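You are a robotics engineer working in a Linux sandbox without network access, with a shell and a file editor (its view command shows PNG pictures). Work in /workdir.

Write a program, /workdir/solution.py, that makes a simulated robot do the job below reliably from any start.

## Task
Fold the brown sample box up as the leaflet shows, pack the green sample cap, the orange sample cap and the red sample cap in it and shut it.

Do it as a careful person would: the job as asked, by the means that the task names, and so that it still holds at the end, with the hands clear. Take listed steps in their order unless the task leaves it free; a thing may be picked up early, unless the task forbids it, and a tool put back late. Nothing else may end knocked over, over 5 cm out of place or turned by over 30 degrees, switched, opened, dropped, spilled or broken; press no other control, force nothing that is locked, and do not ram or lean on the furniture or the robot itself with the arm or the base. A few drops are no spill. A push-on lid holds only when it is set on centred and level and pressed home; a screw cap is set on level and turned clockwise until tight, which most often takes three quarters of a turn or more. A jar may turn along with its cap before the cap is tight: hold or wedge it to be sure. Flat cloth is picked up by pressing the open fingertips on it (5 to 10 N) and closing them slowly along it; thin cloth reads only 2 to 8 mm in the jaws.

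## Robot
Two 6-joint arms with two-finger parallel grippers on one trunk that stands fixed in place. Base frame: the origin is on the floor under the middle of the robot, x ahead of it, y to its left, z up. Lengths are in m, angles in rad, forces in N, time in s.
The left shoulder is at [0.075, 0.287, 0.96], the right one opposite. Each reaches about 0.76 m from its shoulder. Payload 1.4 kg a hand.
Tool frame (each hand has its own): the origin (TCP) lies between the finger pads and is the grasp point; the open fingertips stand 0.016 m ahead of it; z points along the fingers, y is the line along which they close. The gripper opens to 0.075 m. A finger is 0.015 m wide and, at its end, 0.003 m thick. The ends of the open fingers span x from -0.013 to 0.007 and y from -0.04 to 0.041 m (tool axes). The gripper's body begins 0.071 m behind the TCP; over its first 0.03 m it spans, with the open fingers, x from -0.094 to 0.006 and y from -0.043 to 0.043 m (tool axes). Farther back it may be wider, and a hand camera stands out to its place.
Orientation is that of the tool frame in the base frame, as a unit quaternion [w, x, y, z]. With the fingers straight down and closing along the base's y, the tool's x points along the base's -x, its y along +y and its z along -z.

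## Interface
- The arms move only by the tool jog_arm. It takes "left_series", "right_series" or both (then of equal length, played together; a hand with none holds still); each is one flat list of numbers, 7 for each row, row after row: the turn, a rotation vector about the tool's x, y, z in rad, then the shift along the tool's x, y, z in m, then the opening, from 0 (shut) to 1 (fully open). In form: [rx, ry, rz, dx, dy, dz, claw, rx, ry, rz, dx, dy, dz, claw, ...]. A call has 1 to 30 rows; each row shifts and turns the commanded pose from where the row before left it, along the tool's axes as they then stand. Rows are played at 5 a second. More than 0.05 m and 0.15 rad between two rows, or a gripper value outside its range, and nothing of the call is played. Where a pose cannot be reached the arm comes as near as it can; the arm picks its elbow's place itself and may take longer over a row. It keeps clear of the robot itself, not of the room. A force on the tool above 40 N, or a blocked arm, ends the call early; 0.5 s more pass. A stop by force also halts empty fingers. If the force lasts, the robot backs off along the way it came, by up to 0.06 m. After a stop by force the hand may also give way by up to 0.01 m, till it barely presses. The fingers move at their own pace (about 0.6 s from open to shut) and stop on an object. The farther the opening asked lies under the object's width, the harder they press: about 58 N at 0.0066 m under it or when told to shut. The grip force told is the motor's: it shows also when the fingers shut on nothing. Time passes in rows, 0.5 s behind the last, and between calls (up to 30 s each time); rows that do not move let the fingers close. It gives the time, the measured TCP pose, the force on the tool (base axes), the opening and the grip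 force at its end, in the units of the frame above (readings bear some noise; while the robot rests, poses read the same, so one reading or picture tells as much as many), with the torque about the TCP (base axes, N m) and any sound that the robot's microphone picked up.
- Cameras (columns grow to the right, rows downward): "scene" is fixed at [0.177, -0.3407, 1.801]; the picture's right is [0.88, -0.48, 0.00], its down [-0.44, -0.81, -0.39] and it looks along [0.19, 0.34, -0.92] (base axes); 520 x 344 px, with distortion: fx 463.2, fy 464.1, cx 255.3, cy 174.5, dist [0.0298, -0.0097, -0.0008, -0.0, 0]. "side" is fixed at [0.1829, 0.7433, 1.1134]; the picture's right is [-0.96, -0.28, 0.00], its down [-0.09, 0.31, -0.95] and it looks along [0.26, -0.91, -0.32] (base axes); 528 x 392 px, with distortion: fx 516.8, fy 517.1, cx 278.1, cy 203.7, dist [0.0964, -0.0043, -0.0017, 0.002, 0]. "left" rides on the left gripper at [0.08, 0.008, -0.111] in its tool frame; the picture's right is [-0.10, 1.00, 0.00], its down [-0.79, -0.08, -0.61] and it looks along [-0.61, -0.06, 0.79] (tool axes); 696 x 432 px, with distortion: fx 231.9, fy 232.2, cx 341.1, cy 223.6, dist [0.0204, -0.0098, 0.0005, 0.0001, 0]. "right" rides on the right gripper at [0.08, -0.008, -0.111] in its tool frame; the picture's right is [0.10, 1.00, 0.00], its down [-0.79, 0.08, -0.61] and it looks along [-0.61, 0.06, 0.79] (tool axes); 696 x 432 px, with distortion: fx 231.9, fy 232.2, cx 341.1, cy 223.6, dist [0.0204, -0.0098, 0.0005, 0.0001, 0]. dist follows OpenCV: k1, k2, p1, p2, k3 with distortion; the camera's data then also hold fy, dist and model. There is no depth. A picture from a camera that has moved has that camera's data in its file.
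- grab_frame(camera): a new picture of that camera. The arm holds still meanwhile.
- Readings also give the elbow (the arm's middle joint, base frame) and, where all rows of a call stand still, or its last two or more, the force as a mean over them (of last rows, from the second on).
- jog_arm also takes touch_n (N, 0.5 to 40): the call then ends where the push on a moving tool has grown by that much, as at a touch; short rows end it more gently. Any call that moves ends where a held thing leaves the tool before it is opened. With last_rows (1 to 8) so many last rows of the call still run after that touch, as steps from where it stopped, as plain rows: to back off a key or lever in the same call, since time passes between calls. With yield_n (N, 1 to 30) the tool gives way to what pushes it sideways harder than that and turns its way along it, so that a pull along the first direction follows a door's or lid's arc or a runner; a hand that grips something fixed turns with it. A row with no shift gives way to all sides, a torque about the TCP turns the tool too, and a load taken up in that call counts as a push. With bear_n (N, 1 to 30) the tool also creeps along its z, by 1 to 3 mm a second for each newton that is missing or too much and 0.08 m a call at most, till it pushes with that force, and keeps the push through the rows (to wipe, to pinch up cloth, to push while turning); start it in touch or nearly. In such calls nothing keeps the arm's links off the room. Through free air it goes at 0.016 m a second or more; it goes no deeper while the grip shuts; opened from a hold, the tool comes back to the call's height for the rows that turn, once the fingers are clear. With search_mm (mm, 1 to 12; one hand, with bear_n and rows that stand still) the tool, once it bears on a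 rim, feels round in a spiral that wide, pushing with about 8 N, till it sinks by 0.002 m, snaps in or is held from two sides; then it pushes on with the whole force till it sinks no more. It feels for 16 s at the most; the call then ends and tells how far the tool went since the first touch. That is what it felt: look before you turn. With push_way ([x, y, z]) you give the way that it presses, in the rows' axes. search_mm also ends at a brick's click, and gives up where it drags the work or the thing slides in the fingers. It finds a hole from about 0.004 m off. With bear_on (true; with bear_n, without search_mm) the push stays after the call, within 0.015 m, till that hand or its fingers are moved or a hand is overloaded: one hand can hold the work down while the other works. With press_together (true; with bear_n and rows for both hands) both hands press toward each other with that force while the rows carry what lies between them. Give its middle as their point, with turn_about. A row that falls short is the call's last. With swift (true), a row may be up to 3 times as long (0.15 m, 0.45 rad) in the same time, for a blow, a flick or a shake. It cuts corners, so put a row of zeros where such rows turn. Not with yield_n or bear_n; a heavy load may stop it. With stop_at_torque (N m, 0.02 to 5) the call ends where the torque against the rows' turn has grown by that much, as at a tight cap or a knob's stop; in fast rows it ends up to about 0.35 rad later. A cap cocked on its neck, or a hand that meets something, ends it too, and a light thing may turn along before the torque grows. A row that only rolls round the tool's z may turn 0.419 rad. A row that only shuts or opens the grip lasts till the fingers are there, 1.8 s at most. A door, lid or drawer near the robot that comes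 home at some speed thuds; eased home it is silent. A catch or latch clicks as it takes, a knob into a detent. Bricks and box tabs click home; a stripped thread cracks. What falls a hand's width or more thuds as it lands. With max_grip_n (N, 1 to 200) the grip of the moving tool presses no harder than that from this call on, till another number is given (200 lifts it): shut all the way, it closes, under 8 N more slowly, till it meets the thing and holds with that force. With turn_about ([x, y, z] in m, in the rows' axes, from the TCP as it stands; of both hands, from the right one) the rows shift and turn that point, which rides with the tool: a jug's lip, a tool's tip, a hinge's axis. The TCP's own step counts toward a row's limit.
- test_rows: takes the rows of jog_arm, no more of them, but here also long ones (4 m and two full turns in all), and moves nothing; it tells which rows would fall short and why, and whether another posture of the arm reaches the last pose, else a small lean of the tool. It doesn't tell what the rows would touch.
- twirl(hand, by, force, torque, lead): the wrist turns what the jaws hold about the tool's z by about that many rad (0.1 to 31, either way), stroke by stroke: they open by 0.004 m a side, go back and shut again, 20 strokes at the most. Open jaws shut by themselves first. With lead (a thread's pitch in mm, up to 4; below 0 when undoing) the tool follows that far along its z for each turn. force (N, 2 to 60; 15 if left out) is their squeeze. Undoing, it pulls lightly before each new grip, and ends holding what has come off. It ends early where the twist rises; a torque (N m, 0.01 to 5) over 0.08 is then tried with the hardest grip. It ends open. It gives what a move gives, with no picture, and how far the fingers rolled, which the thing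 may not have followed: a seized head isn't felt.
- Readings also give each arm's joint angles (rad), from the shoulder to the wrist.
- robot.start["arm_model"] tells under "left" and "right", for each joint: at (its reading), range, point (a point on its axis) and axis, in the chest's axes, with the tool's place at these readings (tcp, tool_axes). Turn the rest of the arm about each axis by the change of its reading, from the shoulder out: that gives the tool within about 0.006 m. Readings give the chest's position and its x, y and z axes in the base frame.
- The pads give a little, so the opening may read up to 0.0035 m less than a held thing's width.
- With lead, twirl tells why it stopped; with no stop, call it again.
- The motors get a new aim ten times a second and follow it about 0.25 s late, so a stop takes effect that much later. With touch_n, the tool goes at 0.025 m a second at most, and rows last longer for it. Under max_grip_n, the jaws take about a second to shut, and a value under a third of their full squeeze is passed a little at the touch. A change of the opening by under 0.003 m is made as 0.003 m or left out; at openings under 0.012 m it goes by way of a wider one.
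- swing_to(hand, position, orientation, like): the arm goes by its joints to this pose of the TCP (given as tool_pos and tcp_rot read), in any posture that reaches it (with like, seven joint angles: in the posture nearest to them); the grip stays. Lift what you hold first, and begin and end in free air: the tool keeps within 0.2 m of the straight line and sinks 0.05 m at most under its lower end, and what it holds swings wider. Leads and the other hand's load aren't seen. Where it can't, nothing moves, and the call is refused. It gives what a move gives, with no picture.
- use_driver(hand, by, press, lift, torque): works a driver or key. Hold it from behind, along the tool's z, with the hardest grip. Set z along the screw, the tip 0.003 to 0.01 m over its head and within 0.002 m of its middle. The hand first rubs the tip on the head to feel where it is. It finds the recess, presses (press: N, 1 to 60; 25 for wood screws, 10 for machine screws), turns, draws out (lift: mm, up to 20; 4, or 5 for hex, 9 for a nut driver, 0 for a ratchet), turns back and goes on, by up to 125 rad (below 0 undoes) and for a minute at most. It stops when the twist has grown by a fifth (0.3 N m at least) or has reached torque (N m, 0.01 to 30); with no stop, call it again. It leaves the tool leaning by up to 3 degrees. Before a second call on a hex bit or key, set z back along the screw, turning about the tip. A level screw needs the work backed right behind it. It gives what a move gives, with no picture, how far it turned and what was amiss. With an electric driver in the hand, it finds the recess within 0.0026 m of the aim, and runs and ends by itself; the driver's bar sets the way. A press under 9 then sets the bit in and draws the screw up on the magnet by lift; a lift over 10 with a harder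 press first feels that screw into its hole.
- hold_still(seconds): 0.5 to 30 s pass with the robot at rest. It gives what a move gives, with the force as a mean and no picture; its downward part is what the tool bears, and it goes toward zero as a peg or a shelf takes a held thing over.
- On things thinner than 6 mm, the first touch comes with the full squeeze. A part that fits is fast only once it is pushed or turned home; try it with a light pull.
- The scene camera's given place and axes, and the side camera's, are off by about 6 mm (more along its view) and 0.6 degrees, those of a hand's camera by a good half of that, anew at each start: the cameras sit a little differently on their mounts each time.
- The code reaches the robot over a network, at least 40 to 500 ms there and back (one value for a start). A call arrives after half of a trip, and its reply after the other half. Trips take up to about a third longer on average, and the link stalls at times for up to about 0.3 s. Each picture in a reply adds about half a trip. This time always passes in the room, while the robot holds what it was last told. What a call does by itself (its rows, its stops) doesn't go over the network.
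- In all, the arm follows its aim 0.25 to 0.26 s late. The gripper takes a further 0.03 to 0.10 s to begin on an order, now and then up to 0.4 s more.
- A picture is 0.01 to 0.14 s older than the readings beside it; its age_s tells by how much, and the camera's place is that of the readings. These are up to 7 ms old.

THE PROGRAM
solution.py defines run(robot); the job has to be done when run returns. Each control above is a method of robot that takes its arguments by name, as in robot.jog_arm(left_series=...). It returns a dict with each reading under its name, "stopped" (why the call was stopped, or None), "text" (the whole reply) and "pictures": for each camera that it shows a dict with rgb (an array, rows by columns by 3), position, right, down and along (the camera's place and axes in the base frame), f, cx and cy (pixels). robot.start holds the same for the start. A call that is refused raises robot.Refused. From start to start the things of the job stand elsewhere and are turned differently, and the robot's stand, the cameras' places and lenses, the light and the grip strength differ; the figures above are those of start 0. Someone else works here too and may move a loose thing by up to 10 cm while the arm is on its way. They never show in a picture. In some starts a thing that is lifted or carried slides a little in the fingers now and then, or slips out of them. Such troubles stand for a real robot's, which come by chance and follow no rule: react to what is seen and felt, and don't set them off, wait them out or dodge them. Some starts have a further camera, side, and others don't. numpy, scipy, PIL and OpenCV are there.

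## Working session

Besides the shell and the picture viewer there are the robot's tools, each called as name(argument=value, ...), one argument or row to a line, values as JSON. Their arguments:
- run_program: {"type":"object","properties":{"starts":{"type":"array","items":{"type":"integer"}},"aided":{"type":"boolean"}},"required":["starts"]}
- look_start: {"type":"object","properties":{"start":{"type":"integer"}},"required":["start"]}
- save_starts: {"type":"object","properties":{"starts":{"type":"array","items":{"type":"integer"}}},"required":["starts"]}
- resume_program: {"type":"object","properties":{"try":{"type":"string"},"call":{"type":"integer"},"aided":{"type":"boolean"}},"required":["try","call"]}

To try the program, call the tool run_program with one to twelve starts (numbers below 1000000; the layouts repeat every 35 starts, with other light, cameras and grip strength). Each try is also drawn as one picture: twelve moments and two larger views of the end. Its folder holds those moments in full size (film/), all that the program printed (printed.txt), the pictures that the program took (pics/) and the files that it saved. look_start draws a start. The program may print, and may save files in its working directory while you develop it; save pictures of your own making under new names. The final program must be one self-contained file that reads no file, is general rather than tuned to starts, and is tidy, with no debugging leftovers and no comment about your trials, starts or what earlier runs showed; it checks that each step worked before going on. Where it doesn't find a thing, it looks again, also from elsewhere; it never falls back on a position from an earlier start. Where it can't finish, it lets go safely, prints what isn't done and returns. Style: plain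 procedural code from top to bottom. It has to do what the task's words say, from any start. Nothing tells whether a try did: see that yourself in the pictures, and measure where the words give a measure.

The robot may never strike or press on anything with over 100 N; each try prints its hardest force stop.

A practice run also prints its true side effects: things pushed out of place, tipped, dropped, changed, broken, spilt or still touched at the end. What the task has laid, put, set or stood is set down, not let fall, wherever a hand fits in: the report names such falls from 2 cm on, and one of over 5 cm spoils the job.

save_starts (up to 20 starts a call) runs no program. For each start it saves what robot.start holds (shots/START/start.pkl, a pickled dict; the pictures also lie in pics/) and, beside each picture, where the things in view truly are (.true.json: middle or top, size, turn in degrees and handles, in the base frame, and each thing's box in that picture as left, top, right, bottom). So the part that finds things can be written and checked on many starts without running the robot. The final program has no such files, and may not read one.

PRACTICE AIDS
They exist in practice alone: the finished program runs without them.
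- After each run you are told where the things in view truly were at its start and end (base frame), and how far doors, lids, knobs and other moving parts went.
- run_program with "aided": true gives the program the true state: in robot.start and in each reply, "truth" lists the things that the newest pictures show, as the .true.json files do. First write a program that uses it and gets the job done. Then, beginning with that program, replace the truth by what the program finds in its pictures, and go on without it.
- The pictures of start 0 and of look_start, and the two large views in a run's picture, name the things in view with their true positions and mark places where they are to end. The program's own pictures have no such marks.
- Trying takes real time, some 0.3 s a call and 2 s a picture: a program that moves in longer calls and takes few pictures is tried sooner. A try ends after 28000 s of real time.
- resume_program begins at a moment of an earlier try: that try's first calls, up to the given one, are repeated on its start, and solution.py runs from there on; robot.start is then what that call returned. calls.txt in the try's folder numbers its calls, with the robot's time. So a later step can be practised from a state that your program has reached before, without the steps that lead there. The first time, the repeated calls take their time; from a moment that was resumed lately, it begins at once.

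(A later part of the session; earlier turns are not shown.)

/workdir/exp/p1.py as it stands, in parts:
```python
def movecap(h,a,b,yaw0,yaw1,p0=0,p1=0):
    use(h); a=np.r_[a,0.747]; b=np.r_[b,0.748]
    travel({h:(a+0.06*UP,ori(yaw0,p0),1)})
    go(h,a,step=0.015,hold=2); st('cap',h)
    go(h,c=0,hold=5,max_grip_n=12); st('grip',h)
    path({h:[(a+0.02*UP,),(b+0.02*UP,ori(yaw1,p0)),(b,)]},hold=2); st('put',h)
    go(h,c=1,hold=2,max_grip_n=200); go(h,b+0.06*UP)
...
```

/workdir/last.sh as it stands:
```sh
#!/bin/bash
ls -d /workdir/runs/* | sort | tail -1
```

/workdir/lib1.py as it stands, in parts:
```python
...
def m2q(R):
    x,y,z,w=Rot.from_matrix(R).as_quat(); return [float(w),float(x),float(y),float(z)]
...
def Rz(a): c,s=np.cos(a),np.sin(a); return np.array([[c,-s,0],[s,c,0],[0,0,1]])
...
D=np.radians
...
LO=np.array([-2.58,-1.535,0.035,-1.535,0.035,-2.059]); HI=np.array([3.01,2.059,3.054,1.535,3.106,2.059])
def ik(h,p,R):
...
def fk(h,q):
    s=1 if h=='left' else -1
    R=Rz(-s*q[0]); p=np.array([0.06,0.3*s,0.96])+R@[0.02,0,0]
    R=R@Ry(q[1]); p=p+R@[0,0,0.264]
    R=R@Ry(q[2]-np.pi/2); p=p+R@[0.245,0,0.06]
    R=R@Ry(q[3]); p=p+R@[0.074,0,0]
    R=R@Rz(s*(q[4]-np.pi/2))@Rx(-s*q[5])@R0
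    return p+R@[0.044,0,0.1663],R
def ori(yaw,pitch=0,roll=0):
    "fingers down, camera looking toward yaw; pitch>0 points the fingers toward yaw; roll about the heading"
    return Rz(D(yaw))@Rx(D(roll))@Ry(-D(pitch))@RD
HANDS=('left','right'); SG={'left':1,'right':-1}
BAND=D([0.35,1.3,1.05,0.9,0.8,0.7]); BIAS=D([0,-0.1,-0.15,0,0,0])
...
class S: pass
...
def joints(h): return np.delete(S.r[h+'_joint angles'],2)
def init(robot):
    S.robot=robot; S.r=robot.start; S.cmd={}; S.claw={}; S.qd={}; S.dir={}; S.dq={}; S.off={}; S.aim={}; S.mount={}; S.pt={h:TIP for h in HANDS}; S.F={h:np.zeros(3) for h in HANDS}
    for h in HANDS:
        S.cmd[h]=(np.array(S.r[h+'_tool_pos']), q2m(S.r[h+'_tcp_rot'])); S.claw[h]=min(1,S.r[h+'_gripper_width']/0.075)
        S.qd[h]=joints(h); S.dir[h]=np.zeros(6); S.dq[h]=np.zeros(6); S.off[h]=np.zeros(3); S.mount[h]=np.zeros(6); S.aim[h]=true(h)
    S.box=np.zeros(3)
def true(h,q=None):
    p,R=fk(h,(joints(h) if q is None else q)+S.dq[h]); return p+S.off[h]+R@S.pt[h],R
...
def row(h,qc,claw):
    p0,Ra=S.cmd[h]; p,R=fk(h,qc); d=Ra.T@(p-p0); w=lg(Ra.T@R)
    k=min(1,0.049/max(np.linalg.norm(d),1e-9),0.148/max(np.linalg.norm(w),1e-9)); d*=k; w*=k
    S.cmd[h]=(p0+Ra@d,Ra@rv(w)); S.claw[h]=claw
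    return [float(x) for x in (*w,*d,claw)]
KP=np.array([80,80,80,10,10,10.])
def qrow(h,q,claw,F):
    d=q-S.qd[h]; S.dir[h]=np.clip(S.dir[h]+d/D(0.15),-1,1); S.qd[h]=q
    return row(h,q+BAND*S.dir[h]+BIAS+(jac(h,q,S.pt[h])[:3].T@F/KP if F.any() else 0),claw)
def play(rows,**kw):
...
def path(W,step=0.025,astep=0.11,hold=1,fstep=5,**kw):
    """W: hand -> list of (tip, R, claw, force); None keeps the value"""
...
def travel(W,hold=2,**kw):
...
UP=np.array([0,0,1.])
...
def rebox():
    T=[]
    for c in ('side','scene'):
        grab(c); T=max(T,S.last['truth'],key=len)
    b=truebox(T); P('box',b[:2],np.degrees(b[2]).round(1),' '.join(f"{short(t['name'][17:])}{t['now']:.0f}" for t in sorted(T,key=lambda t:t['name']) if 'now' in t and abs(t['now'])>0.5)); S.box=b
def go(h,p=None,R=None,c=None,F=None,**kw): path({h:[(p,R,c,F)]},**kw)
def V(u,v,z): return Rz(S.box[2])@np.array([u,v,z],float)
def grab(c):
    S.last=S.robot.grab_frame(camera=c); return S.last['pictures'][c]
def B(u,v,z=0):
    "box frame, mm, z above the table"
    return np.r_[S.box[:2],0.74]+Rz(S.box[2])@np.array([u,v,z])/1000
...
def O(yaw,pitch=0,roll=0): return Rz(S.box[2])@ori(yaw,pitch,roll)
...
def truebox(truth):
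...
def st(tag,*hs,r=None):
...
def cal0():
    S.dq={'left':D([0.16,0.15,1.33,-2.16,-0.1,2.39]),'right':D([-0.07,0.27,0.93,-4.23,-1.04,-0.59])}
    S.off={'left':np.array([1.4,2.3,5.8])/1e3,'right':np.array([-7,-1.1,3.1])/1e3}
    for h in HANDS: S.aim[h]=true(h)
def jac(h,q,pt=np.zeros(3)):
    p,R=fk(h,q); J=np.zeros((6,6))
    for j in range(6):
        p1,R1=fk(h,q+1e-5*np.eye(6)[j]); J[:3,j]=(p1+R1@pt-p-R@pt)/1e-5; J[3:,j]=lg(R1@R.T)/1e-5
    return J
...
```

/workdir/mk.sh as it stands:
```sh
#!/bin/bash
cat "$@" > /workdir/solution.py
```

run_program(
  starts=[0],
  aided=true,
)

```text
start 0: the program ran to its end; ended at 238 s after 101 calls; force stops 0; side effects: none; picture: runs/012_start0/film.png
truly, at the start (base frame, m): brown sample box middle [0.378, 0.014, 0.741], turned -88.0 degrees; sample cap middle [0.31, 0.229, 0.753], turned -104.0 degrees; brown sample box inside top [0.38, 0.014, 0.743], turned -88.0 degrees; sample cap middle [0.351, -0.22, 0.753], turned 77.0 degrees; sample cap middle [0.515, -0.219, 0.753], turned 14.0 degrees; brown sample box left front ear middle [0.285, 0.133, 0.741], turned to 0.0 degrees (shut 90.0, open 0.0); brown sample box wall top middle [0.267, 0.01, 0.741], turned to -0.0 degrees (shut 90.0, open 0.0); brown sample box inner wall middle [0.244, 0.009, 0.741], turned to 0.0 degrees (shut 90.0, open 0.0); brown sample box front wall middle [0.291, 0.011, 0.741], turned to -0.0 degrees (shut 90.0, open 0.0); brown sample box left side middle [0.374, 0.136, 0.741], turned to 0.0 degrees (shut 90.0, open 0.0); brown sample box right front ear middle [0.294, -0.111, 0.741], turned to 0.0 degrees (shut 90.0, open 0.0); brown sample box left back ear middle [0.46, 0.139, 0.741], turned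 to 0.0 degrees (shut 90.0, open 0.0); brown sample box back wall middle [0.465, 0.017, 0.741], turned to -0.0 degrees (shut 90.0, open 0.0); brown sample box right side middle [0.383, -0.108, 0.741], turned to 0.0 degrees (shut 90.0, open 0.0); brown sample box right back ear middle [0.469, -0.104, 0.741], turned to 0.0 degrees (shut 90.0, open 0.0); brown sample box left lid wing middle [0.546, 0.133, 0.741], turned to 0.0 degrees (shut 90.0, open 0.0)
truly, at the end (base frame, m): brown sample box middle [0.37, 0.06, 0.742], turned -75.0 degrees; sample cap middle [0.269, 0.4, 0.753], turned -103.0 degrees; brown sample box inside top [0.372, 0.06, 0.743], turned -75.0 degrees; sample cap middle [0.453, -0.321, 0.753], turned 77.0 degrees; sample cap middle [0.515, -0.219, 0.753], turned 14.0 degrees; brown sample box left side middle [0.339, 0.176, 0.75], turned to 23.2 degrees (shut 90.0, open 0.0); brown sample box left back ear middle [0.423, 0.198, 0.75], turned to 0.2 degrees (shut 90.0, open 0.0); brown sample box left front ear middle [0.253, 0.153, 0.75], turned to 0.0 degrees (shut 90.0, open 0.0); brown sample box left lid wing middle [0.507, 0.213, 0.742], turned to 0.1 degrees (shut 90.0, open 0.0); brown sample box right front ear middle [0.315, -0.079, 0.752], turned to 0.0 degrees (shut 90.0, open 0.0); brown sample box back wall middle [0.454, 0.082, 0.742], turned to -0.0 degrees (shut 90.0, open 0.0); leaflet middle [0.504, 0.6, 0.873], turned -90.0 degrees; brown sample box right side middle [0.401, -0.056, 0.752], turned to 30.0 degrees (shut 90.0, open 0.0); brown sample box front wall middle [0.286, 0.037, 0.742], turned to 0.4 degrees (shut 90.0, open 0.0); brown sample box lid middle [0.534, 0.104, 0.742], turned to 0.0 degrees (shut 90.0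, open 0.0); brown sample box wall top middle [0.263, 0.031, 0.742], turned to -0.0 degrees (shut 90.0, open 0.0)
truly, parts that move: brown sample box left front ear turns from 90 (shut) to 0 (open) degrees: 0 at the start, 0 to 0 on the way, 0 at the end; brown sample box wall top turns from 90 (shut) to 0 (open) degrees: -0 at the start, -0 to -0 on the way, -0 at the end; brown sample box inner wall turns from 90 (shut) to 0 (open) degrees: 0 at the start, 0 to 0 on the way, -0 at the end; brown sample box front wall turns from 90 (shut) to 0 (open) degrees: -0 at the start, -0 to 0.4 on the way, 0.4 at the end; brown sample box left side turns from 90 (shut) to 0 (open) degrees: 0 at the start, 0 to 51.5 on the way, 23.2 at the end; brown sample box right front ear turns from 90 (shut) to 0 (open) degrees: 0 at the start, 0 to 0 on the way, 0 at the end; brown sample box left back ear turns from 90 (shut) to 0 (open) degrees: 0 at the start, 0 to 0.3 on the way, 0.2 at the end; brown sample box back wall turns from 90 (shut) to 0 (open) degrees: -0 at the start, -0 to 0.2 on the way, -0 at the end
```

```bash
cd /workdir; cat $(./last.sh)/out.txt
```

```text
cap        t5 l[-62.5 219.    4.4] e[-2.7  1.7 -2.6] r[ 0.5  0.7 -0.3] w75 F[ 0. -0.  2.]  box[0. 0.] 0.0
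grip       t8 l[-63.2 219.7   3.3] e[-3.5  2.5 -3.7] r[ 0.5  0.7 -0.2] w57 F[ 0. -1.  3.]  box[0. 0.] 0.0
put        t12 l[-97.8 390.4   8. ] e[-4.7  0.7 -0. ] r[0.1 0.9 0.2] w57 F[-0. -0.  2.]  box[ 0. -0.] 0.1
cap        t20 r[ -39.5 -232.5    4.5] e[-3.1  0.4 -2.5] r[0.  0.1 0.1] w75 F[ 0. -0.  2.]  box[-0. -0.] 0.0
grip       t24 r[ -40.2 -232.8    3.4] e[-3.9  0.2 -3.6] r[-0.1  0.3 -0.3] w57 F[-0. -0.  2.]  box[-0. -0.] 0.0
put        t27 r[  61.8 -337.4    3.8] e[-6.9 -0.3 -4.2] r[-0.3  1.   0. ] w57 F[-2.  0.  1.]  box[-0. -0.] 0.0
down       t36 l[115.    8.4   2.3] e[-5.2  3.5 -0.7] r[-0.   1.  -0.2] w0 F[ 1. -0.  8.] r[-49.9 -16.5   1.2] e[-2.1  4.1 -1.8] r[-0.2  0.7 -0.1] w0 F[-1. -1.  8.]  box[ 8. 14.] -52.8
dragged    t39 l[93.1 66.1  3.8] e[ 18.  -18.1   0.8] r[ 0.8 -5.2  0.6] w0 F[6. 1. 3.] r[-28.6 -44.5   0.4] e[-22.4  20.6  -2.6] r[-1.3  6.5  0.4] w0 F[-8. -4.  7.]  box[12. 12.] -37.0
box [0.3818 0.0158] 18.2 
-- left 0 77.4999375534448 147.4999375534448
press      t50 l[-5.  83.5  2.1] e[-5.   6.  -0.9] r[1.1 1.2 0.2] w68 F[ 2. -2. 22.]  box[0. 0.] -0.0
pinch      t57 l[-5.4 84.9  1.3] e[-5.4  7.4 -1.7] r[1.6 1.1 0.1] w54 F[ 1. -0. 22.]  box[-0.  4.] -0.2
rolled     t60 l[-2.7 84.3 -2.9] e[-2.7 -0.6 -5.4] r[0.  0.4 0.4] w26 F[-4.  1. 15.] LS10 box[1. 6.] -0.3
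  !! 61.8 ["left hand out of reach, approached as far as the arm can: row 1 (row 1: the arm can't take that pose from this posture; short by 0.0 m and 0.052 rad)"]
up         t64 l[ 7.7 82.5 53.6] e[ 7.7 -2.3  1.1] r[-1.3  2.2 -1. ] w51 F[ 0. -1. -3.] LS10 box[-0.  7.] -0.7
box [0.3796 0.0222] 17.5 LS10
-- left 1 76.9258375198907 146.9258375198907
press      t70 l[-3.1 84.3  2.4] e[-3.1  7.4 -0.6] r[ 0.4  4.2 -0.9] w68 F[ 2. -3. 20.] LS10 box[0. 0.] 0.0
pinch      t76 l[-3.7 87.4  1.7] e[-3.7 10.5 -1.3] r[ 0.9  4.4 -0.9] w54 F[ 0. -0. 20.] LS10 box[-0.  6.] -0.6
rolled     t79 l[-3.7 92.4  0.9] e[-3.7  8.1 -1.6] r[ 0.5  4.3 -0.6] w44 F[-3.  4. 15.] LS42 box[0. 5.] -0.4
up         t82 l[ 8.  79.7 52.1] e[ 8.  -4.6 -0.4] r[-1.1  2.4 -1. ] w70 F[-0. -0. -2.] LS16 box[-1.  3.] -0.1
box [0.3776 0.025 ] 17.5 LS16
-- left 2 75.83187295614235 145.83187295614235
press      t88 l[-4.5 83.7  2.2] e[-4.5  7.8 -0.8] r[ 0.5  4.2 -1.1] w69 F[ 3. -4. 21.] LS16 box[0. 0.] 0.0
pinch      t95 l[-4.9 86.4  1.7] e[-4.9 10.5 -1.3] r[ 0.9  4.4 -1.3] w53 F[ 1. -1. 21.] LS16 box[-0.  6.] -0.2
rolled     t97 l[-3.1 91.4  0.5] e[-3.1  8.1 -2. ] r[ 1.3  4.  -1.1] w41 F[-2.  3. 14.] LS34 box[ 1. -0.] -0.2
up         t101 l[ 7.4 78.1 53.6] e[ 7.4 -5.3  1.1] r[-1.2  2.1 -1.1] w66 F[-0.  0. -1.] LS13 box[ 0. -5.] 0.4
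box [0.3792 0.0206] 17.8 LS13
-- left 3 76.41673501779957 146.41673501779957
press      t107 l[-4.7 83.3  2.6] e[-4.7  6.9 -0.4] r[ 0.3  4.4 -1.1] w68 F[ 2. -3. 20.] LS13 box[0. 0.] 0.0
pinch      t113 l[-5.8 86.7  1.6] e[-5.8 10.3 -1.4] r[ 0.9  4.3 -1.3] w54 F[ 3. -1. 21.] LS13 box[-1.  7.] -0.4
rolled     t115 l[-5.7 90.7  1.5] e[-5.7  7.1 -1. ] r[-0.1  4.7 -0.5] w48 F[-3.  3. 16.] LS48 box[-1.  7.] -0.4
up         t119 l[ 8.4 79.4 51.9] e[ 8.4 -4.1 -0.6] r[-1.2  2.5 -0.8] w72 F[ 0. -0. -1.] LS19 box[-1.  2.] 0.2
box [0.3774 0.0224] 18.0 LS19
-- left 4 75.17212897585165 145.17212897585165
press      t125 l[-5.2 84.   1.6] e[-5.2  8.8 -1.4] r[ 0.7  4.5 -1.2] w68 F[ 4. -3. 21.] LS19 box[0. 0.] 0.0
pinch      t131 l[-4.5 84.5  1.5] e[-4.5  9.4 -1.5] r[ 0.9  4.4 -1.3] w54 F[ 2. -1. 21.] LS19 box[-1.  6.] -0.3
rolled     t133 l[-3.3 88.9  0.6] e[-3.3  6.7 -1.9] r[ 0.8  4.  -0.7] w43 F[-3.  3. 16.] LS52 box[-0.  3.] -0.6
up         t137 l[ 7.9 77.8 53.9] e[ 7.9 -4.4  1.4] r[-1.3  2.3 -1. ] w68 F[-0. -0. -2.] LS24 box[-0. -3.] 0.0
box [0.3782 0.0196] 18.1 LS24
-- right 0 77.4997502139694 147.4997502139694
press      t147 r[-37.8 -78.2  -0.2] e[-2.8 -0.7 -3.2] r[-1.5 -0.1 -0.2] w68 F[-1.  2. 19.] LS24 box[-0. -0.] 0.0
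pinch      t153 r[-38.2 -78.3  -0.8] e[-3.2 -0.8 -3.8] r[-1.5  0.  -0.2] w62 F[-2. -0. 20.] LS23 box[ 0. -2.] 0.3
rolled     t156 r[-35.7 -74.1  -2.9] e[-0.7  6.5 -5.7] r[ 1.   0.8 -0.1] w44 F[-3. -2. 15.] LS23 RS3 box[ 0. -4.] 0.5
up         t160 r[-29.4 -80.   54.4] e[5.6 0.6 1.6] r[ 0.8 -1.  -0.1] w70 F[-1. -1. -2.] LS23 RS3 box[-0. -5.] 0.5
box [0.3796 0.015 ] 18.6 LS23 RS3
-- right 1 77.44749364455163 147.44749364455163
press      t165 r[-37.3 -78.7  -0.1] e[-2.3 -1.2 -3.1] r[-1.3 -0.2  0.1] w69 F[-1.  2. 18.] LS23 RS3 box[0. 0.] 0.0
pinch      t172 r[-37.9 -80.   -0.4] e[-2.9 -2.6 -3.4] r[-1.3 -0.1  0.1] w60 F[-0.  2. 19.] LS23 RS4 box[-1. -3.] 0.4
rolled     t174 r[-37.  -81.1  -1.4] e[-2.   0.3 -4.1] r[0.8 1.3 0.3] w54 F[-3. -4. 16.] LS23 RS35 box[-1. -3.] 0.4
  !! 175.4 ["right hand out of reach, approached as far as the arm can: row 1 (row 1: the arm can't take that pose from this posture; short by 0.0 m and 0.052 rad)"]
up         t178 r[-27.4 -79.5  53. ] e[7.6 2.  0.3] r[-1.3  0.2  2.2] w75 F[-1.  0. -1.] LS23 RS12 box[-1.  2.] 0.1
box [0.3782 0.0166] 18.7 LS23 RS12
-- right 2 76.58911270710286 146.58911270710286
press      t183 r[-38.1 -78.   -0.3] e[-3.1 -1.4 -3.3] r[-2.2  1.3  2.3] w69 F[ 0.  3. 18.] LS23 RS12 box[0. 0.] 0.0
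pinch      t190 r[-37.4 -78.7  -0.4] e[-2.4 -2.1 -3.4] r[-2.1  1.2  2.3] w62 F[ 1.  2. 19.] LS23 RS12 box[-0. -3.] 0.2
rolled     t192 r[-37.5 -78.   -1.8] e[-2.5  1.7 -4.6] r[-1.  2.  2.] w51 F[-2. -2. 15.] LS23 RS46 box[ 1. -0.] 0.1
up         t196 r[-27.6 -77.1  53.6] e[7.4 2.6 0.8] r[-1.1  0.1  2.2] w75 F[-1.  2. -2.] LS23 RS19 box[ 2. 13.] -1.5
box [0.3758 0.0298] 17.2 LS23 RS19
-- right 3 75.21943117973672 145.21943117973672
press      t202 r[-38.2 -76.   -0.7] e[-3.2 -0.8 -3.7] r[-2.3  1.4  2.2] w68 F[ 2.  1. 19.] LS23 RS19 box[0. 0.] 0.0
pinch      t208 r[-38.3 -75.6  -0.6] e[-3.3 -0.4 -3.6] r[-2.2  1.4  2.1] w62 F[ 1.  0. 19.] LS23 RS19 box[-0. -2.] 0.1
rolled     t211 r[-36.4 -74.9  -2.3] e[-1.4  3.6 -5.1] r[-1.1  1.3  1.9] w48 F[-1. -3. 15.] LS23 RS53 box[2. 3.] -0.3
up         t215 r[-27.9 -76.8  53.1] e[7.1 1.7 0.3] r[-1.2  0.5  2.1] w73 F[-1. -0. -2.] LS23 RS26 box[ 2. 15.] -1.1
box [0.373  0.0444] 16.1 LS23 RS26
-- right 4 73.38186893716238 143.38186893716238
press      t221 r[-39.  -75.6  -0.3] e[-4.  -2.2 -3.3] r[-2.5  1.5  1.9] w69 F[ 1. -1. 18.] LS23 RS26 box[0. 0.] 0.0
pinch      t228 r[-39.4 -74.6  -0.5] e[-4.4 -1.2 -3.5] r[-2.1  1.5  1.9] w61 F[ 2.  1. 20.] LS23 RS26 box[ 0. -3.] 0.4
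rolled     t230 r[-37.3 -74.6  -1.2] e[-2.3  2.6 -4. ] r[-0.4  1.8  1.8] w47 F[-3. -4. 15.] LS23 RS66 box[ 0. -2.] 0.4
up         t234 r[-28.1 -74.5  52.6] e[ 6.9  2.7 -0.1] r[-1.3  0.4  2.2] w72 F[-0. -0. -2.] LS23 RS30 box[ 2. 16.] -0.9
box [0.3704 0.0598] 15.1 LS23 RS30
```

```bash
cd /workdir; python - <<'E'
s=open('lib1.py').read()
s=s.replace("""    return row(h,q+BAND*S.dir[h]+BIAS+(jac(h,q,S.pt[h])[:3].T@F/KP if F.any() else 0),claw)""",
"""    return row(h,np.clip(q+BAND*S.dir[h]+BIAS+(jac(h,q,S.pt[h])[:3].T@F/KP if F.any() else 0),LO+[0.02,0.02,0.25,0.02,0.02,0.02],HI-0.02),claw)""")
s+='''def sync(h):
    p,R=fk(h,joints(h)); S.r=S.robot.swing_to(hand=h,position=[float(x) for x in p],orientation=m2q(R)); q=ik(h,p,R)
    S.cmd[h]=(p,R); S.qd[h]=q; S.dir[h]=np.zeros(6); S.aim[h]=true(h,q); S.F[h]=np.zeros(3)
def resume(robot):
    if 'left_tool_pos' not in robot.start: robot.start=robot.hold_still(seconds=0.5)
    init(robot); cal0()
    for h in HANDS: sync(h)
    rebox()
'''
open('lib1.py','w').write(s)
E
cat > exp/e11.py <<'E'
def run(robot):
    resume(robot)
    h='left'; R=O(0,0,-25)
    travel({'right':(B(0,-20,50),O(0,10,20),0),h:(B(0,160,50),R,0)})
    path({'right':[(B(0,-20,3),),(None,None,None,-16*UP)]},hold=2,step=0.012); st('hold','right')
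    go(h,B(0,150,5),step=0.012)
    def arc(a,r=32,f=4):
        c,s=np.cos(D(a)),np.sin(D(a)); lean=-25+max(0,a-60)*0.6
        return (B(0,101.5+r*c+6*s,max(4,1.5+r*s-6*c)),O(0,0,lean),None,V(0,-f*s,f*c))
    last=20
    for a,wait in ((50,0),(50,5),(70,0),(90,0),(90,10),(110,0),(125,0),(140,0)):
        path({h:[arc(x) for x in np.linspace(last,a,6)]},hold=1); st(f'at{a}',h)
        if wait: go(h,hold=5*wait); st('waited',h)
        path({h:[arc(x,f=0) for x in np.linspace(a,max(10,a-60),5)]},hold=0); st('rel',h)
        go(h,hold=15); st('later',h); last=max(10,a-60)
    grab('side'); grab('left')
    go(h,B(0,150,70)); go(h,hold=90); st('end',h)
E
./mk.sh lib1.py exp/p1.py exp/e11.py; tail -3 runs/012_start0/calls.txt
```

```text
99 234.4 s grab_frame
100 235.0 s grab_frame
101 237.8 s jog_arm
```

resume_program(
  try="012_start0",
  call=101,
  aided=true,
)

```text
start 0: the program ran to its end; ended at 366 s after 41 calls; force stops 0; side effects: sample pack is still touched; picture: runs/013_start0/film.png
truly, at the start (base frame, m): brown sample box middle [0.378, 0.014, 0.741], turned -88.0 degrees; sample cap middle [0.31, 0.229, 0.753], turned -104.0 degrees; brown sample box inside top [0.38, 0.014, 0.743], turned -88.0 degrees; sample cap middle [0.351, -0.22, 0.753], turned 77.0 degrees; sample cap middle [0.515, -0.219, 0.753], turned 14.0 degrees; brown sample box left front ear middle [0.285, 0.133, 0.741], turned to 0.0 degrees (shut 90.0, open 0.0); brown sample box wall top middle [0.267, 0.01, 0.741], turned to -0.0 degrees (shut 90.0, open 0.0); brown sample box inner wall middle [0.244, 0.009, 0.741], turned to 0.0 degrees (shut 90.0, open 0.0); brown sample box front wall middle [0.291, 0.011, 0.741], turned to -0.0 degrees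 (shut 90.0, open 0.0); brown sample box left side middle [0.374, 0.136, 0.741], turned to 0.0 degrees (shut 90.0, open 0.0); brown sample box right front ear middle [0.294, -0.111, 0.741], turned to 0.0 degrees (shut 90.0, open 0.0); brown sample box left back ear middle [0.46, 0.139, 0.741], turned to 0.0 degrees (shut 90.0, open 0.0); brown sample box back wall middle [0.465, 0.017, 0.741], turned to -0.0 degrees (shut 90.0, open 0.0); brown sample box right side middle [0.383, -0.108, 0.741], turned to 0.0 degrees (shut 90.0, open 0.0); brown sample box right back ear middle [0.469, -0.104, 0.741], turned to 0.0 degrees (shut 90.0, open 0.0); brown sample box left lid wing middle [0.546, 0.133, 0.741], turned to 0.0 degrees (shut 90.0, open 0.0)
truly, at the end (base frame, m): brown sample box middle [0.371, 0.06, 0.741], turned -75.0 degrees; sample cap middle [0.269, 0.4, 0.753], turned -103.0 degrees; brown sample box inside top [0.372, 0.061, 0.743], turned -75.0 degrees; sample cap middle [0.453, -0.321, 0.753], turned 77.0 degrees; sample cap middle [0.515, -0.219, 0.753], turned 14.0 degrees; brown sample box left side middle [0.341, 0.17, 0.758], turned to 54.3 degrees (shut 90.0, open 0.0); brown sample box front wall middle [0.286, 0.038, 0.742], turned to 0.2 degrees (shut 90.0, open 0.0); brown sample box right side middle [0.401, -0.055, 0.752], turned to 29.9 degrees (shut 90.0, open 0.0); brown sample box back wall middle [0.455, 0.083, 0.741], turned to 0.1 degrees (shut 90.0, open 0.0); brown sample box wall top middle [0.263, 0.032, 0.742], turned to -0.0 degrees (shut 90.0, open 0.0); brown sample box left front ear middle [0.255, 0.147, 0.758], turned to -0.4 degrees (shut 90.0, open 0.0); brown sample box right front ear middle [0.315, -0.078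, 0.752], turned to -0.0 degrees (shut 90.0, open 0.0); brown sample box left back ear middle [0.425, 0.192, 0.758], turned to -0.3 degrees (shut 90.0, open 0.0); brown sample box inner wall middle [0.24, 0.026, 0.742], turned to -0.0 degrees (shut 90.0, open 0.0); brown sample box right back ear middle [0.485, -0.033, 0.752], turned to 0.2 degrees (shut 90.0, open 0.0); brown sample box lid middle [0.534, 0.104, 0.742], turned to -0.1 degrees (shut 90.0, open 0.0)
truly, parts that move: brown sample box left front ear turns from 90 (shut) to 0 (open) degrees: 0 at the start, -0.5 to 0 on the way, -0.4 at the end; brown sample box wall top turns from 90 (shut) to 0 (open) degrees: -0 at the start, -0 to -0 on the way, -0 at the end; brown sample box inner wall turns from 90 (shut) to 0 (open) degrees: 0 at the start, 0 to 0 on the way, -0 at the end; brown sample box front wall turns from 90 (shut) to 0 (open) degrees: -0 at the start, -0 to 0.4 on the way, 0.2 at the end; brown sample box left side turns from 90 (shut) to 0 (open) degrees: 0 at the start, 0 to 130.6 on the way, 54.3 at the end; brown sample box right front ear turns from 90 (shut) to 0 (open) degrees: 0 at the start, 0 to 0 on the way, -0 at the end; brown sample box left back ear turns from 90 (shut) to 0 (open) degrees: 0 at the start, -0.3 to 0.3 on the way, -0.3 at the end; brown sample box back wall turns from 90 (shut) to 0 (open) degrees: -0 at the start, -0 to 0.2 on the way, 0.1 at the end
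```

```bash
cd /workdir; cat $(./last.sh)/out.txt
```

```text
box [0.3704 0.0598] 15.1 LS23 RS30
hold       t248 r[ -7.5 -21.5   0.4] e[-7.5 -1.5 -2.6] r[-0.9  0.8  0.3] w0 F[-1. -3. 20.] LS23 RS30 box[0. 0.] 0.0
at50       t252 l[ -0.7 124.2  24.4] e[-0.7 -2.4  2.2] r[-0.6  0.3 -0.3] w0 F[-2.  2. -5.] LS53 RS30 box[-0. -0.] -0.1
rel        t254 l[ -3.3 138.1   1.1] e[-3.3  4.  -2.9] r[0.6 0.6 0.3] w0 F[0. 0. 2.] LS25 RS30 box[-0. -0.] -0.1
later      t258 l[ -3.2 137.7   0.7] e[-3.2  3.6 -3.3] r[0.5 0.6 0.3] w0 F[ 0. -0.  2.] LS25 RS30 box[-0. -0.] -0.1
at50       t260 l[ -2.3 122.6  23.6] e[-2.3 -4.1  1.4] r[-0.9  0.3 -0.4] w0 F[-1.  3. -7.] LS55 RS30 box[-0. -0.] -0.1
waited     t267 l[ -2.4 122.5  24.4] e[-2.4 -4.1  2.2] r[-1.   0.5 -0.2] w0 F[-2.  2. -6.] LS56 RS30 box[0. 0.] 0.0
rel        t269 l[ -3.3 136.5   0.9] e[-3.3  2.4 -3.1] r[0.6 0.6 0.2] w0 F[-0. -1.  3.] LS30 RS30 box[0. 0.] 0.0
later      t273 l[ -2.6 136.2   0.3] e[-2.6  2.2 -3.7] r[0.6 0.4 0.2] w0 F[ 0. -1.  2.] LS30 RS30 box[0. 0.] 0.0
at70       t275 l[ -0.1 111.6  31.2] e[-0.1 -6.5  1.7] r[-1.6 -0.6 -0.5] w0 F[-1.  2. -5.] LS75 RS30 box[0. 0.] 0.0
rel        t277 l[ -4.4 135.2   2.5] e[-4.4  1.2 -1.5] r[0.1 0.7 0.2] w0 F[-1. -1.  2.] LS37 RS30 box[0. 0.] 0.0
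later      t281 l[ -3.5 135.    1.9] e[-3.5  1.  -2.1] r[-0.2  0.3  0. ] w0 F[ 0. -1.  2.] LS37 RS30 box[0. 0.] 0.0
at90       t284 l[  0.5 100.6  33.9] e[ 0.5 -6.9  0.4] r[-1.8 -0.5 -0.3] w0 F[-4.  4.  0.] LS93 RS30 box[0. 0.] -0.1
rel        t286 l[ -4.6 134.2  10.3] e[-4.6  1.9 -2. ] r[ 0.1  1.  -0.1] w0 F[ 1. -0.  1.] LS47 RS30 box[0. 0.] -0.1
later      t290 l[ -3.3 133.1   9.8] e[-3.3  0.9 -2.5] r[-0.1  0.4 -0.3] w0 F[ 0. -1.  2.] LS47 RS30 box[0. 0.] -0.1
at90       t293 l[ 2.4 99.8 34.4] e[ 2.4 -7.7  0.9] r[-1.8 -0.9  0.1] w0 F[-5.  4.  1.] LS94 RS30 box[0. 0.] -0.1
waited     t305 l[  1.8 100.5  34.5] e[ 1.8 -7.   1. ] r[-1.4 -0.6  0.1] w0 F[-5.  4.  1.] LS94 RS30 box[0. 0.] -0.1
rel        t307 l[ -4.7 133.5  11. ] e[-4.7  1.3 -1.3] r[-0.   0.6 -0.1] w0 F[ 0. -1.  3.] LS54 RS30 box[0. 0.] -0.1
later      t311 l[ -4.8 133.2  10.6] e[-4.8  1.  -1.7] r[-0.2  0.5 -0.1] w0 F[ 1. -0.  2.] LS54 RS30 box[0. 0.] -0.1
at110      t314 l[ 2.7 84.7 34.1] e[  2.7 -11.5   0.5] r[-2.2 -1.2  0.3] w0 F[-5.  5.  2.] LS120 RS30 box[0. 0.] -0.1
rel        t317 l[ -4.4 130.6  20.4] e[-4.4  3.9 -1.8] r[1.2 1.3 0.8] w0 F[ 1. -1.  2.] LS62 RS30 box[0. 0.] -0.1
later      t321 l[ -4.5 127.9  19.2] e[-4.5  1.3 -2.9] r[ 0.   0.6 -0.1] w0 F[-0. -1.  2.] LS62 RS30 box[0. 0.] -0.1
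at125      t324 l[ 2.1 78.6 30.7] e[ 2.1 -9.5 -0.4] r[-2.2 -1.   0.3] w0 F[-6.  5.  2.] LS131 RS30 box[0. 0.] -0.1
rel        t327 l[ -2.5 124.8  27. ] e[-2.5  4.4 -0.9] r[1.4 1.1 0.7] w0 F[ 3. -0. -2.] LS69 RS30 box[0. 0.] -0.1
later      t331 l[ -1.  121.2  28.5] e[-1.   0.7  0.5] r[-0.   0.1 -0.1] w0 F[ 4. -1. -2.] LS69 RS30 box[0. 0.] -0.1
  !! 334.1 ['left hand out of reach, approached as far as the arm can: row 11 (row 11: the arm would meet the other arm; short by 0.006 m and 0.087 rad)', 'the left forearm leant on something, up to 9 N']
at140      t334 l[19.2 63.  28.4] e[ 19.2 -17.9   1.8] r[-9.9 -5.7  2.3] w0 F[-3.  5.  3.] LS69 RS30 box[0. 0.] -0.1
  !! 336.9 ['the left forearm leant on something, up to 7 N']
rel        t337 l[ -2.6 119.3  32.2] e[-2.6  6.3  0.3] r[-3.9 -0.3  0.5] w0 F[ 4. -2. -1.] LS54 RS30 box[0. 0.] -0.1
later      t341 l[ -0.8 116.2  32.7] e[-0.8  3.2  0.7] r[-5.2 -1.3 -0.3] w0 F[ 4. -1. -2.] LS54 RS30 box[0. 0.] -0.1
end        t366 l[ -1.5 160.1  68.3] e[-1.5 10.1 -1.7] r[-4.9 -1.2 -0.5] w0 F[ 3. -1. -1.] LS54 RS30 box[0. 0.] -0.1
```

```bash
cd /workdir
tail -12 runs/013_start0/calls.txt
cat > exp/e12.py <<'E'
def run(robot):
    resume(robot)
    h='left'
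    go(h,B(0,130,32),O(0,0,-10))
    go('right',B(0,-20,40),hold=0); go('right',B(0,-45,40),O(0,10,25),hold=0)
    path({'right':[(B(0,-45,3),),(None,None,None,-16*UP)]},hold=2,step=0.012); st('hold','right')
    def arc(a,r=32,f=4):
        c,s=np.cos(D(a)),np.sin(D(a)); lean=-10+max(0,a-80)*0.4
        return (B(0,101.5+r*c+6*s*(a<130),1.5+r*s-(6 if a<130 else 2)*c),O(0,0,lean),None,V(0,-f*s,f*c))
    for a,wait in ((120,0),(120,5),(120,10),(120,20),(120,40),(150,0),(150,10),(175,0),(175,10)):
        path({h:[arc(x) for x in np.linspace(60,a,6)]},hold=1); st(f'at{a}',h)
        if wait: S.r=robot.hold_still(seconds=min(30,wait)); st('waited',h)
        if wait>30: S.r=robot.hold_still(seconds=wait-30); st('waited',h)
        path({h:[arc(x,f=0) for x in np.linspace(a,60,5)]},hold=0); st('rel',h)
    for k in range(4): S.r=robot.hold_still(seconds=30); st('later',h)
    grab('side'); grab('left')
E
./mk.sh lib1.py exp/p1.py exp/e12.py
```

```text
131 326.8 s jog_arm
132 331.0 s jog_arm
133 334.1 s jog_arm
134 336.9 s jog_arm
135 341.0 s jog_arm
136 341.4 s grab_frame
137 342.0 s grab_frame
138 343.8 s jog_arm
139 351.0 s jog_arm
140 357.9 s jog_arm
141 364.8 s jog_arm
142 365.8 s jog_arm
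```

resume_program(
  try="013_start0",
  call=132,
  aided=true,
)

```text
start 0: the program ran to its end; ended at 611 s after 39 calls; force stops 0; side effects: sample pack is still touched; sample pack left side is still touched; picture: runs/014_start0/film.png
truly, at the start (base frame, m): brown sample box middle [0.378, 0.014, 0.741], turned -88.0 degrees; sample cap middle [0.31, 0.229, 0.753], turned -104.0 degrees; brown sample box inside top [0.38, 0.014, 0.743], turned -88.0 degrees; sample cap middle [0.351, -0.22, 0.753], turned 77.0 degrees; sample cap middle [0.515, -0.219, 0.753], turned 14.0 degrees; brown sample box left front ear middle [0.285, 0.133, 0.741], turned to 0.0 degrees (shut 90.0, open 0.0); brown sample box wall top middle [0.267, 0.01, 0.741], turned to -0.0 degrees (shut 90.0, open 0.0); brown sample box inner wall middle [0.244, 0.009, 0.741], turned to 0.0 degrees (shut 90.0, open 0.0); brown sample box front wall middle [0.291, 0.011, 0.741], turned to -0.0 degrees (shut 90.0, open 0.0); brown sample box left side middle [0.374, 0.136, 0.741], turned to 0.0 degrees (shut 90.0, open 0.0); brown sample box right front ear middle [0.294, -0.111, 0.741], turned to 0.0 degrees (shut 90.0, open 0.0); brown sample box left back ear middle [0.46, 0.139, 0.741], turned to 0.0 degrees (shut 90.0, open 0.0); brown sample box back wall middle [0.465, 0.017, 0.741], turned to -0.0 degrees (shut 90.0, open 0.0); brown sample box right side middle [0.383, -0.108, 0.741], turned to 0.0 degrees (shut 90.0, open 0.0); brown sample box right back ear middle [0.469, -0.104, 0.741], turned to 0.0 degrees (shut 90.0, open 0.0); brown sample box left lid wing middle [0.546, 0.133, 0.741], turned to 0.0 degrees (shut 90.0, open 0.0)
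truly, at the end (base frame, m): brown sample box middle [0.371, 0.061, 0.741], turned -75.0 degrees; sample cap middle [0.269, 0.4, 0.753], turned -103.0 degrees; brown sample box inside top [0.373, 0.062, 0.743], turned -75.0 degrees; sample cap middle [0.453, -0.321, 0.753], turned 77.0 degrees; sample cap middle [0.515, -0.219, 0.753], turned 14.0 degrees; brown sample box left side middle [0.342, 0.172, 0.758], turned to 53.2 degrees (shut 90.0, open 0.0); brown sample box right side middle [0.402, -0.054, 0.752], turned to 29.7 degrees (shut 90.0, open 0.0); brown sample box left back ear middle [0.426, 0.194, 0.758], turned to -0.7 degrees (shut 90.0, open 0.0); brown sample box left front ear middle [0.256, 0.149, 0.758], turned to -0.7 degrees (shut 90.0, open 0.0); brown sample box front wall middle [0.287, 0.039, 0.742], turned to 0.1 degrees (shut 90.0, open 0.0); brown sample box right front ear middle [0.316, -0.077, 0.752], turned to -0.0 degrees (shut 90.0, open 0.0); brown sample box back wall middle [0.456, 0.084, 0.741], turned to 0.1 degrees (shut 90.0, open 0.0); brown sample box right back ear middle [0.485, -0.032, 0.752], turned to 0.1 degrees (shut 90.0, open 0.0); brown sample box wall top middle [0.264, 0.033, 0.742], turned to -0.0 degrees (shut 90.0, open 0.0); brown sample box inner wall middle [0.241, 0.027, 0.742], turned to -0.0 degrees (shut 90.0, open 0.0); brown sample box left lid wing middle [0.509, 0.214, 0.742], turned to 0.0 degrees (shut 90.0, open 0.0)
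truly, parts that move: brown sample box left front ear turns from 90 (shut) to 0 (open) degrees: 0 at the start, -8.7 to 0 on the way, -0.7 at the end; brown sample box wall top turns from 90 (shut) to 0 (open) degrees: -0 at the start, -0 to -0 on the way, -0 at the end; brown sample box inner wall turns from 90 (shut) to 0 (open) degrees: 0 at the start, 0 to 0 on the way, -0 at the end; brown sample box front wall turns from 90 (shut) to 0 (open) degrees: -0 at the start, -0 to 0.4 on the way, 0.1 at the end; brown sample box left side turns from 90 (shut) to 0 (open) degrees: 0 at the start, 0 to 138.7 on the way, 53.2 at the end; brown sample box right front ear turns from 90 (shut) to 0 (open) degrees: 0 at the start, 0 to 0 on the way, -0 at the end; brown sample box left back ear turns from 90 (shut) to 0 (open) degrees: 0 at the start, -8.7 to 0.2 on the way, -0.7 at the end; brown sample box back wall turns from 90 (shut) to 0 (open) degrees: -0 at the start, -0 to 0.1 on the way, 0.1 at the end
```

```bash
cd /workdir; cat $(./last.sh)/out.txt | cut -c1-170
```

```text
box [0.3706 0.06  ] 15.0 LS69 RS30
hold       t341 r[ -3.9 -48.8   0.6] e[-3.9 -3.8 -2.4] r[-0.8  0.5 -0. ] w0 F[-0. -1. 19.] LS69 RS30 box[-0.  0.] 0.0
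at120      t344 l[ 4.2 79.7 30.7] e[  4.2 -11.   -1.5] r[-2.2 -1.4  0.1] w0 F[-4.  4.  2.] LS129 RS30 box[-0.  0.] 0.0
rel        t345 l[ -3.  125.5  24.4] e[-3.   2.8 -1.8] r[0.5 0.9 0.5] w0 F[ 2. -1.  1.] LS71 RS30 box[-0.  0.] 0.0
at120      t348 l[ 4.8 79.4 30.9] e[  4.8 -11.3  -1.3] r[-2.1 -1.3  0.1] w0 F[-5.  5.  1.] LS129 RS30 box[ 0. -0.] 0.0
waited     t354 l[ 4.5 80.  30.8] e[  4.5 -10.7  -1.4] r[-1.7 -1.2  0.3] w0 F[-4.  4.  1.] LS128 RS30 box[ 0. -0.] 0.0
rel        t356 l[ -3.  125.   25.5] e[-3.   2.3 -0.7] r[0.5 0.8 0.3] w0 F[ 1. -1.  0.] LS73 RS30 box[ 0. -0.] 0.0
at120      t358 l[ 4.  77.4 30.5] e[  4.  -13.3  -1.7] r[-2.5 -1.6  0.1] w0 F[-4.  5.  2.] LS131 RS30 box[ 0. -0.] -0.2
waited     t369 l[ 4.7 77.3 31.3] e[  4.7 -13.4  -0.9] r[-2.  -1.7  0.4] w0 F[-4.  4.  2.] LS131 RS30 box[ 0. -0.] -0.2
rel        t371 l[ -2.8 125.2  25.7] e[-2.8  2.6 -0.5] r[0.3 0.9 0.2] w0 F[ 1. -1.  1.] LS76 RS30 box[ 0. -0.] -0.2
at120      t373 l[ 4.6 78.9 30.6] e[  4.6 -11.8  -1.6] r[-2.4 -1.5  0.1] w0 F[-4.  4.  1.] LS130 RS30 box[ 0. -0.] -0.2
waited     t394 l[ 4.9 78.2 31.3] e[  4.9 -12.4  -0.9] r[-1.9 -1.5  0.3] w0 F[-4.  4.  2.] LS130 RS30 box[ 0. -0.] -0.2
rel        t396 l[ -4.5 126.4  24.1] e[-4.5  3.7 -2.1] r[0.4 1.  0.4] w0 F[ 1. -1.  0.] LS76 RS30 box[ 0. -0.] -0.2
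at120      t398 l[ 3.5 78.  30.4] e[  3.5 -12.7  -1.9] r[-2.6 -1.3  0. ] w0 F[-5.  3.  2.] LS131 RS30 box[ 0. -0.] -0.2
waited     t429 l[ 3.5 78.  30.8] e[  3.5 -12.7  -1.4] r[-1.9 -1.2  0.3] w0 F[-4.  4.  2.] LS130 RS30 box[ 0. -0.] -0.2
waited     t440 l[ 3.6 78.3 30.6] e[  3.6 -12.4  -1.7] r[-1.8 -1.2  0.3] w0 F[-3.  3.  2.] LS131 RS30 box[ 0. -0.] -0.2
rel        t442 l[ -3.6 125.5  23.1] e[-3.6  2.8 -3.1] r[0.4 1.  0.5] w0 F[ 1. -1. -1.] LS76 RS30 box[ 0. -0.] -0.2
at150      t445 l[ 4.7 74.5 26.7] e[4.7 0.7 7.5] r[ 0.4 -0.7 -0.4] w0 F[-3.  6.  7.] LBE-9 LFE-9 LS139 RS30 box[ 0. -0.] -0.2
rel        t448 l[ -4.4 127.8  24.6] e[-4.4  5.1 -1.6] r[0.7 1.2 0.7] w0 F[ 4.  0. -2.] LBE-1 LFE-1 LS80 RS30 box[ 0. -0.] -0.2
at150      t451 l[ 2.7 75.9 25.6] e[2.7 2.1 6.4] r[ 0.5 -0.  -0.6] w0 F[-4.  6.  7.] LBE-9 LFE-9 LS139 RS30 box[ 0. -0.] -0.2
waited     t462 l[ 2.7 76.6 24.5] e[2.7 2.8 5.3] r[ 1.   0.  -0.5] w0 F[-4.  5.  7.] LBE-9 LFE-9 LS138 RS30 box[ 0. -0.] -0.2
rel        t464 l[ -2.8 125.2  26.2] e[-2.8  2.5 -0. ] r[0.7 1.  0.6] w0 F[ 4. -1. -1.] LBE-1 LFE-1 LS82 RS30 box[ 0. -0.] -0.2
  !! 467.0 ['left hand out of reach, approached as far as the arm can: row 10 (row 10: the arm would meet the other arm; short by 0.008 m and 0.087 rad)']
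at175      t467 l[ 8.1 55.1  4.7] e[  8.1 -14.5  -1.6] r[-9.2 -4.6  0.9] w0 F[-4.  3.  2.] LBE-1 LFE-1 LS82 RS30 box[ 0. -0.] -0.2
rel        t470 l[ -3.5 123.4  30.1] e[-3.5  0.7  3.9] r[-7.1 -1.   0.6] w0 F[ 3. -1. -0.] LBE-1 LFE-1 LS48 RS30 box[ 0. -0.] -0.2
at175      t473 l[ 7.4 56.1  4.9] e[  7.4 -13.5  -1.4] r[-9.2 -4.5  0.7] w0 F[-4.  4.  2.] LBE-1 LFE-1 LS66 RS30 box[ 0. -0.] -0.2
waited     t484 l[ 6.8 57.5  5.2] e[  6.8 -12.1  -1.1] r[-8.7 -4.3  0.8] w0 F[-4.  3.  1.] LBE-1 LFE-1 LS66 RS30 box[ 0. -0.] -0.2
rel        t486 l[ -1.7 124.3  31.7] e[-1.7  1.6  5.5] r[-6.7 -1.2  1. ] w0 F[ 2. -0. -1.] LBE-1 LFE-1 LS49 RS30 box[ 0. -0.] -0.2
later      t517 l[  0.9 122.2  32.1] e[ 0.9 -0.5  5.9] r[-7.8 -2.4  0.2] w0 F[ 2. -1. -1.] LBE-1 LFE-1 LS52 RS30 box[1. 1.] -0.2
later      t548 l[  0.5 122.1  32.3] e[ 0.5 -0.6  6.1] r[-8.  -2.5  0.1] w0 F[ 2. -1. -0.] LBE-1 LFE-1 LS52 RS30 box[1. 1.] -0.2
later      t579 l[  0.1 122.6  32.2] e[ 0.1 -0.1  6. ] r[-7.9 -2.5  0.1] w0 F[ 1. -1. -0.] LBE-1 LFE-1 LS53 RS30 box[1. 1.] -0.2
later      t610 l[  0.7 121.9  32.9] e[ 0.7 -0.7  6.7] r[-8.1 -2.7  0.1] w0 F[ 1. -1. -0.] LBE-1 LFE-1 LS53 RS30 box[1. 1.] -0.2
```

```bash
cd /workdir
cat > exp/e13.py <<'E'
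def run(robot):
    init(robot); cal0(); S.box=truebox(robot.start['truth'])
    movecap('left',(0.31,0.229),(0.27,0.42),0,0)
    movecap('right',(0.351,-0.22),(0.44,-0.34),0,0)
    h='left'
    for N,u,v,d in ((5,0,40,(0,0.05)),(12,0,40,(0,-0.05)),(5,0,122,(0,0.04)),(5,-130,40,(0,-0.04))):
        travel({h:(B(u,v,30),ori(-20,0,-10),0)})
        path({h:[(B(u,v,3),),(None,None,None,-N*UP)]},hold=2,step=0.012); st('down',h)
        d=np.r_[d,0]
        go(h,B(u,v,3)+d,F=-N*UP+0.7*N*d/np.linalg.norm(d),step=0.008,hold=2); st('dragged',h)
        go(h,true(h)[0],F=0); go(h,S.aim[h][0]+0.03*UP); rebox()
    for N,r,dd in ((4,120,25),(8,120,-25)):
        R={h:ori(-SG[h]*20,5,-SG[h]*15) for h in HANDS}; c=B(0,0,3); y0=S.box[2]
        tip=lambda h,t: c+Rz(y0+D(dd)*t)@np.array([0,SG[h]*r/1e3,0])
        tan=lambda h,t: Rz(y0+D(dd)*t)@np.array([-SG[h]*np.sign(dd),0,0])
        travel({h:(tip(h,0)+0.03*UP,R[h],0) for h in HANDS})
        path({h:[(tip(h,0),),(None,None,None,-N*UP)] for h in HANDS},step=0.012,hold=2); st('down',*HANDS)
        path({h:[(tip(h,t),None,None,-N*UP+0.7*N*tan(h,t)) for t in np.linspace(0.1,1,8)] for h in HANDS},step=0.012,hold=2); st('turned',*HANDS)
        path({h:[(true(h)[0],None,None,0),(true(h)[0]+0.04*UP,)] for h in HANDS}); rebox()
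    # edge pushes
    R={h:ori(-SG[h]*20,0,-SG[h]*5) for h in HANDS}; c=B(20,0,0); y0=S.box[2]
    pts={'left':np.array([-95,152,0])/1e3,'right':np.array([60,-152,0])/1e3}
    tip=lambda h,t: c+Rz(y0+D(45)*t)@pts[h]
    travel({h:(tip(h,0)+0.03*UP,R[h],0) for h in HANDS})
    path({h:[(tip(h,0),),(None,None,None,-1.5*UP)] for h in HANDS},step=0.012,hold=2); st('down',*HANDS)
    for a in (0.25,0.5):
        path({h:[(tip(h,t),) for t in np.linspace(a-0.2,a,5)] for h in HANDS},step=0.012,hold=2); st('pushed',*HANDS)
    path({h:[(true(h)[0],None,None,0),(true(h)[0]+0.04*UP,)] for h in HANDS}); rebox()
E
./mk.sh lib1.py exp/p1.py exp/e13.py
```

```text
(no output)
```

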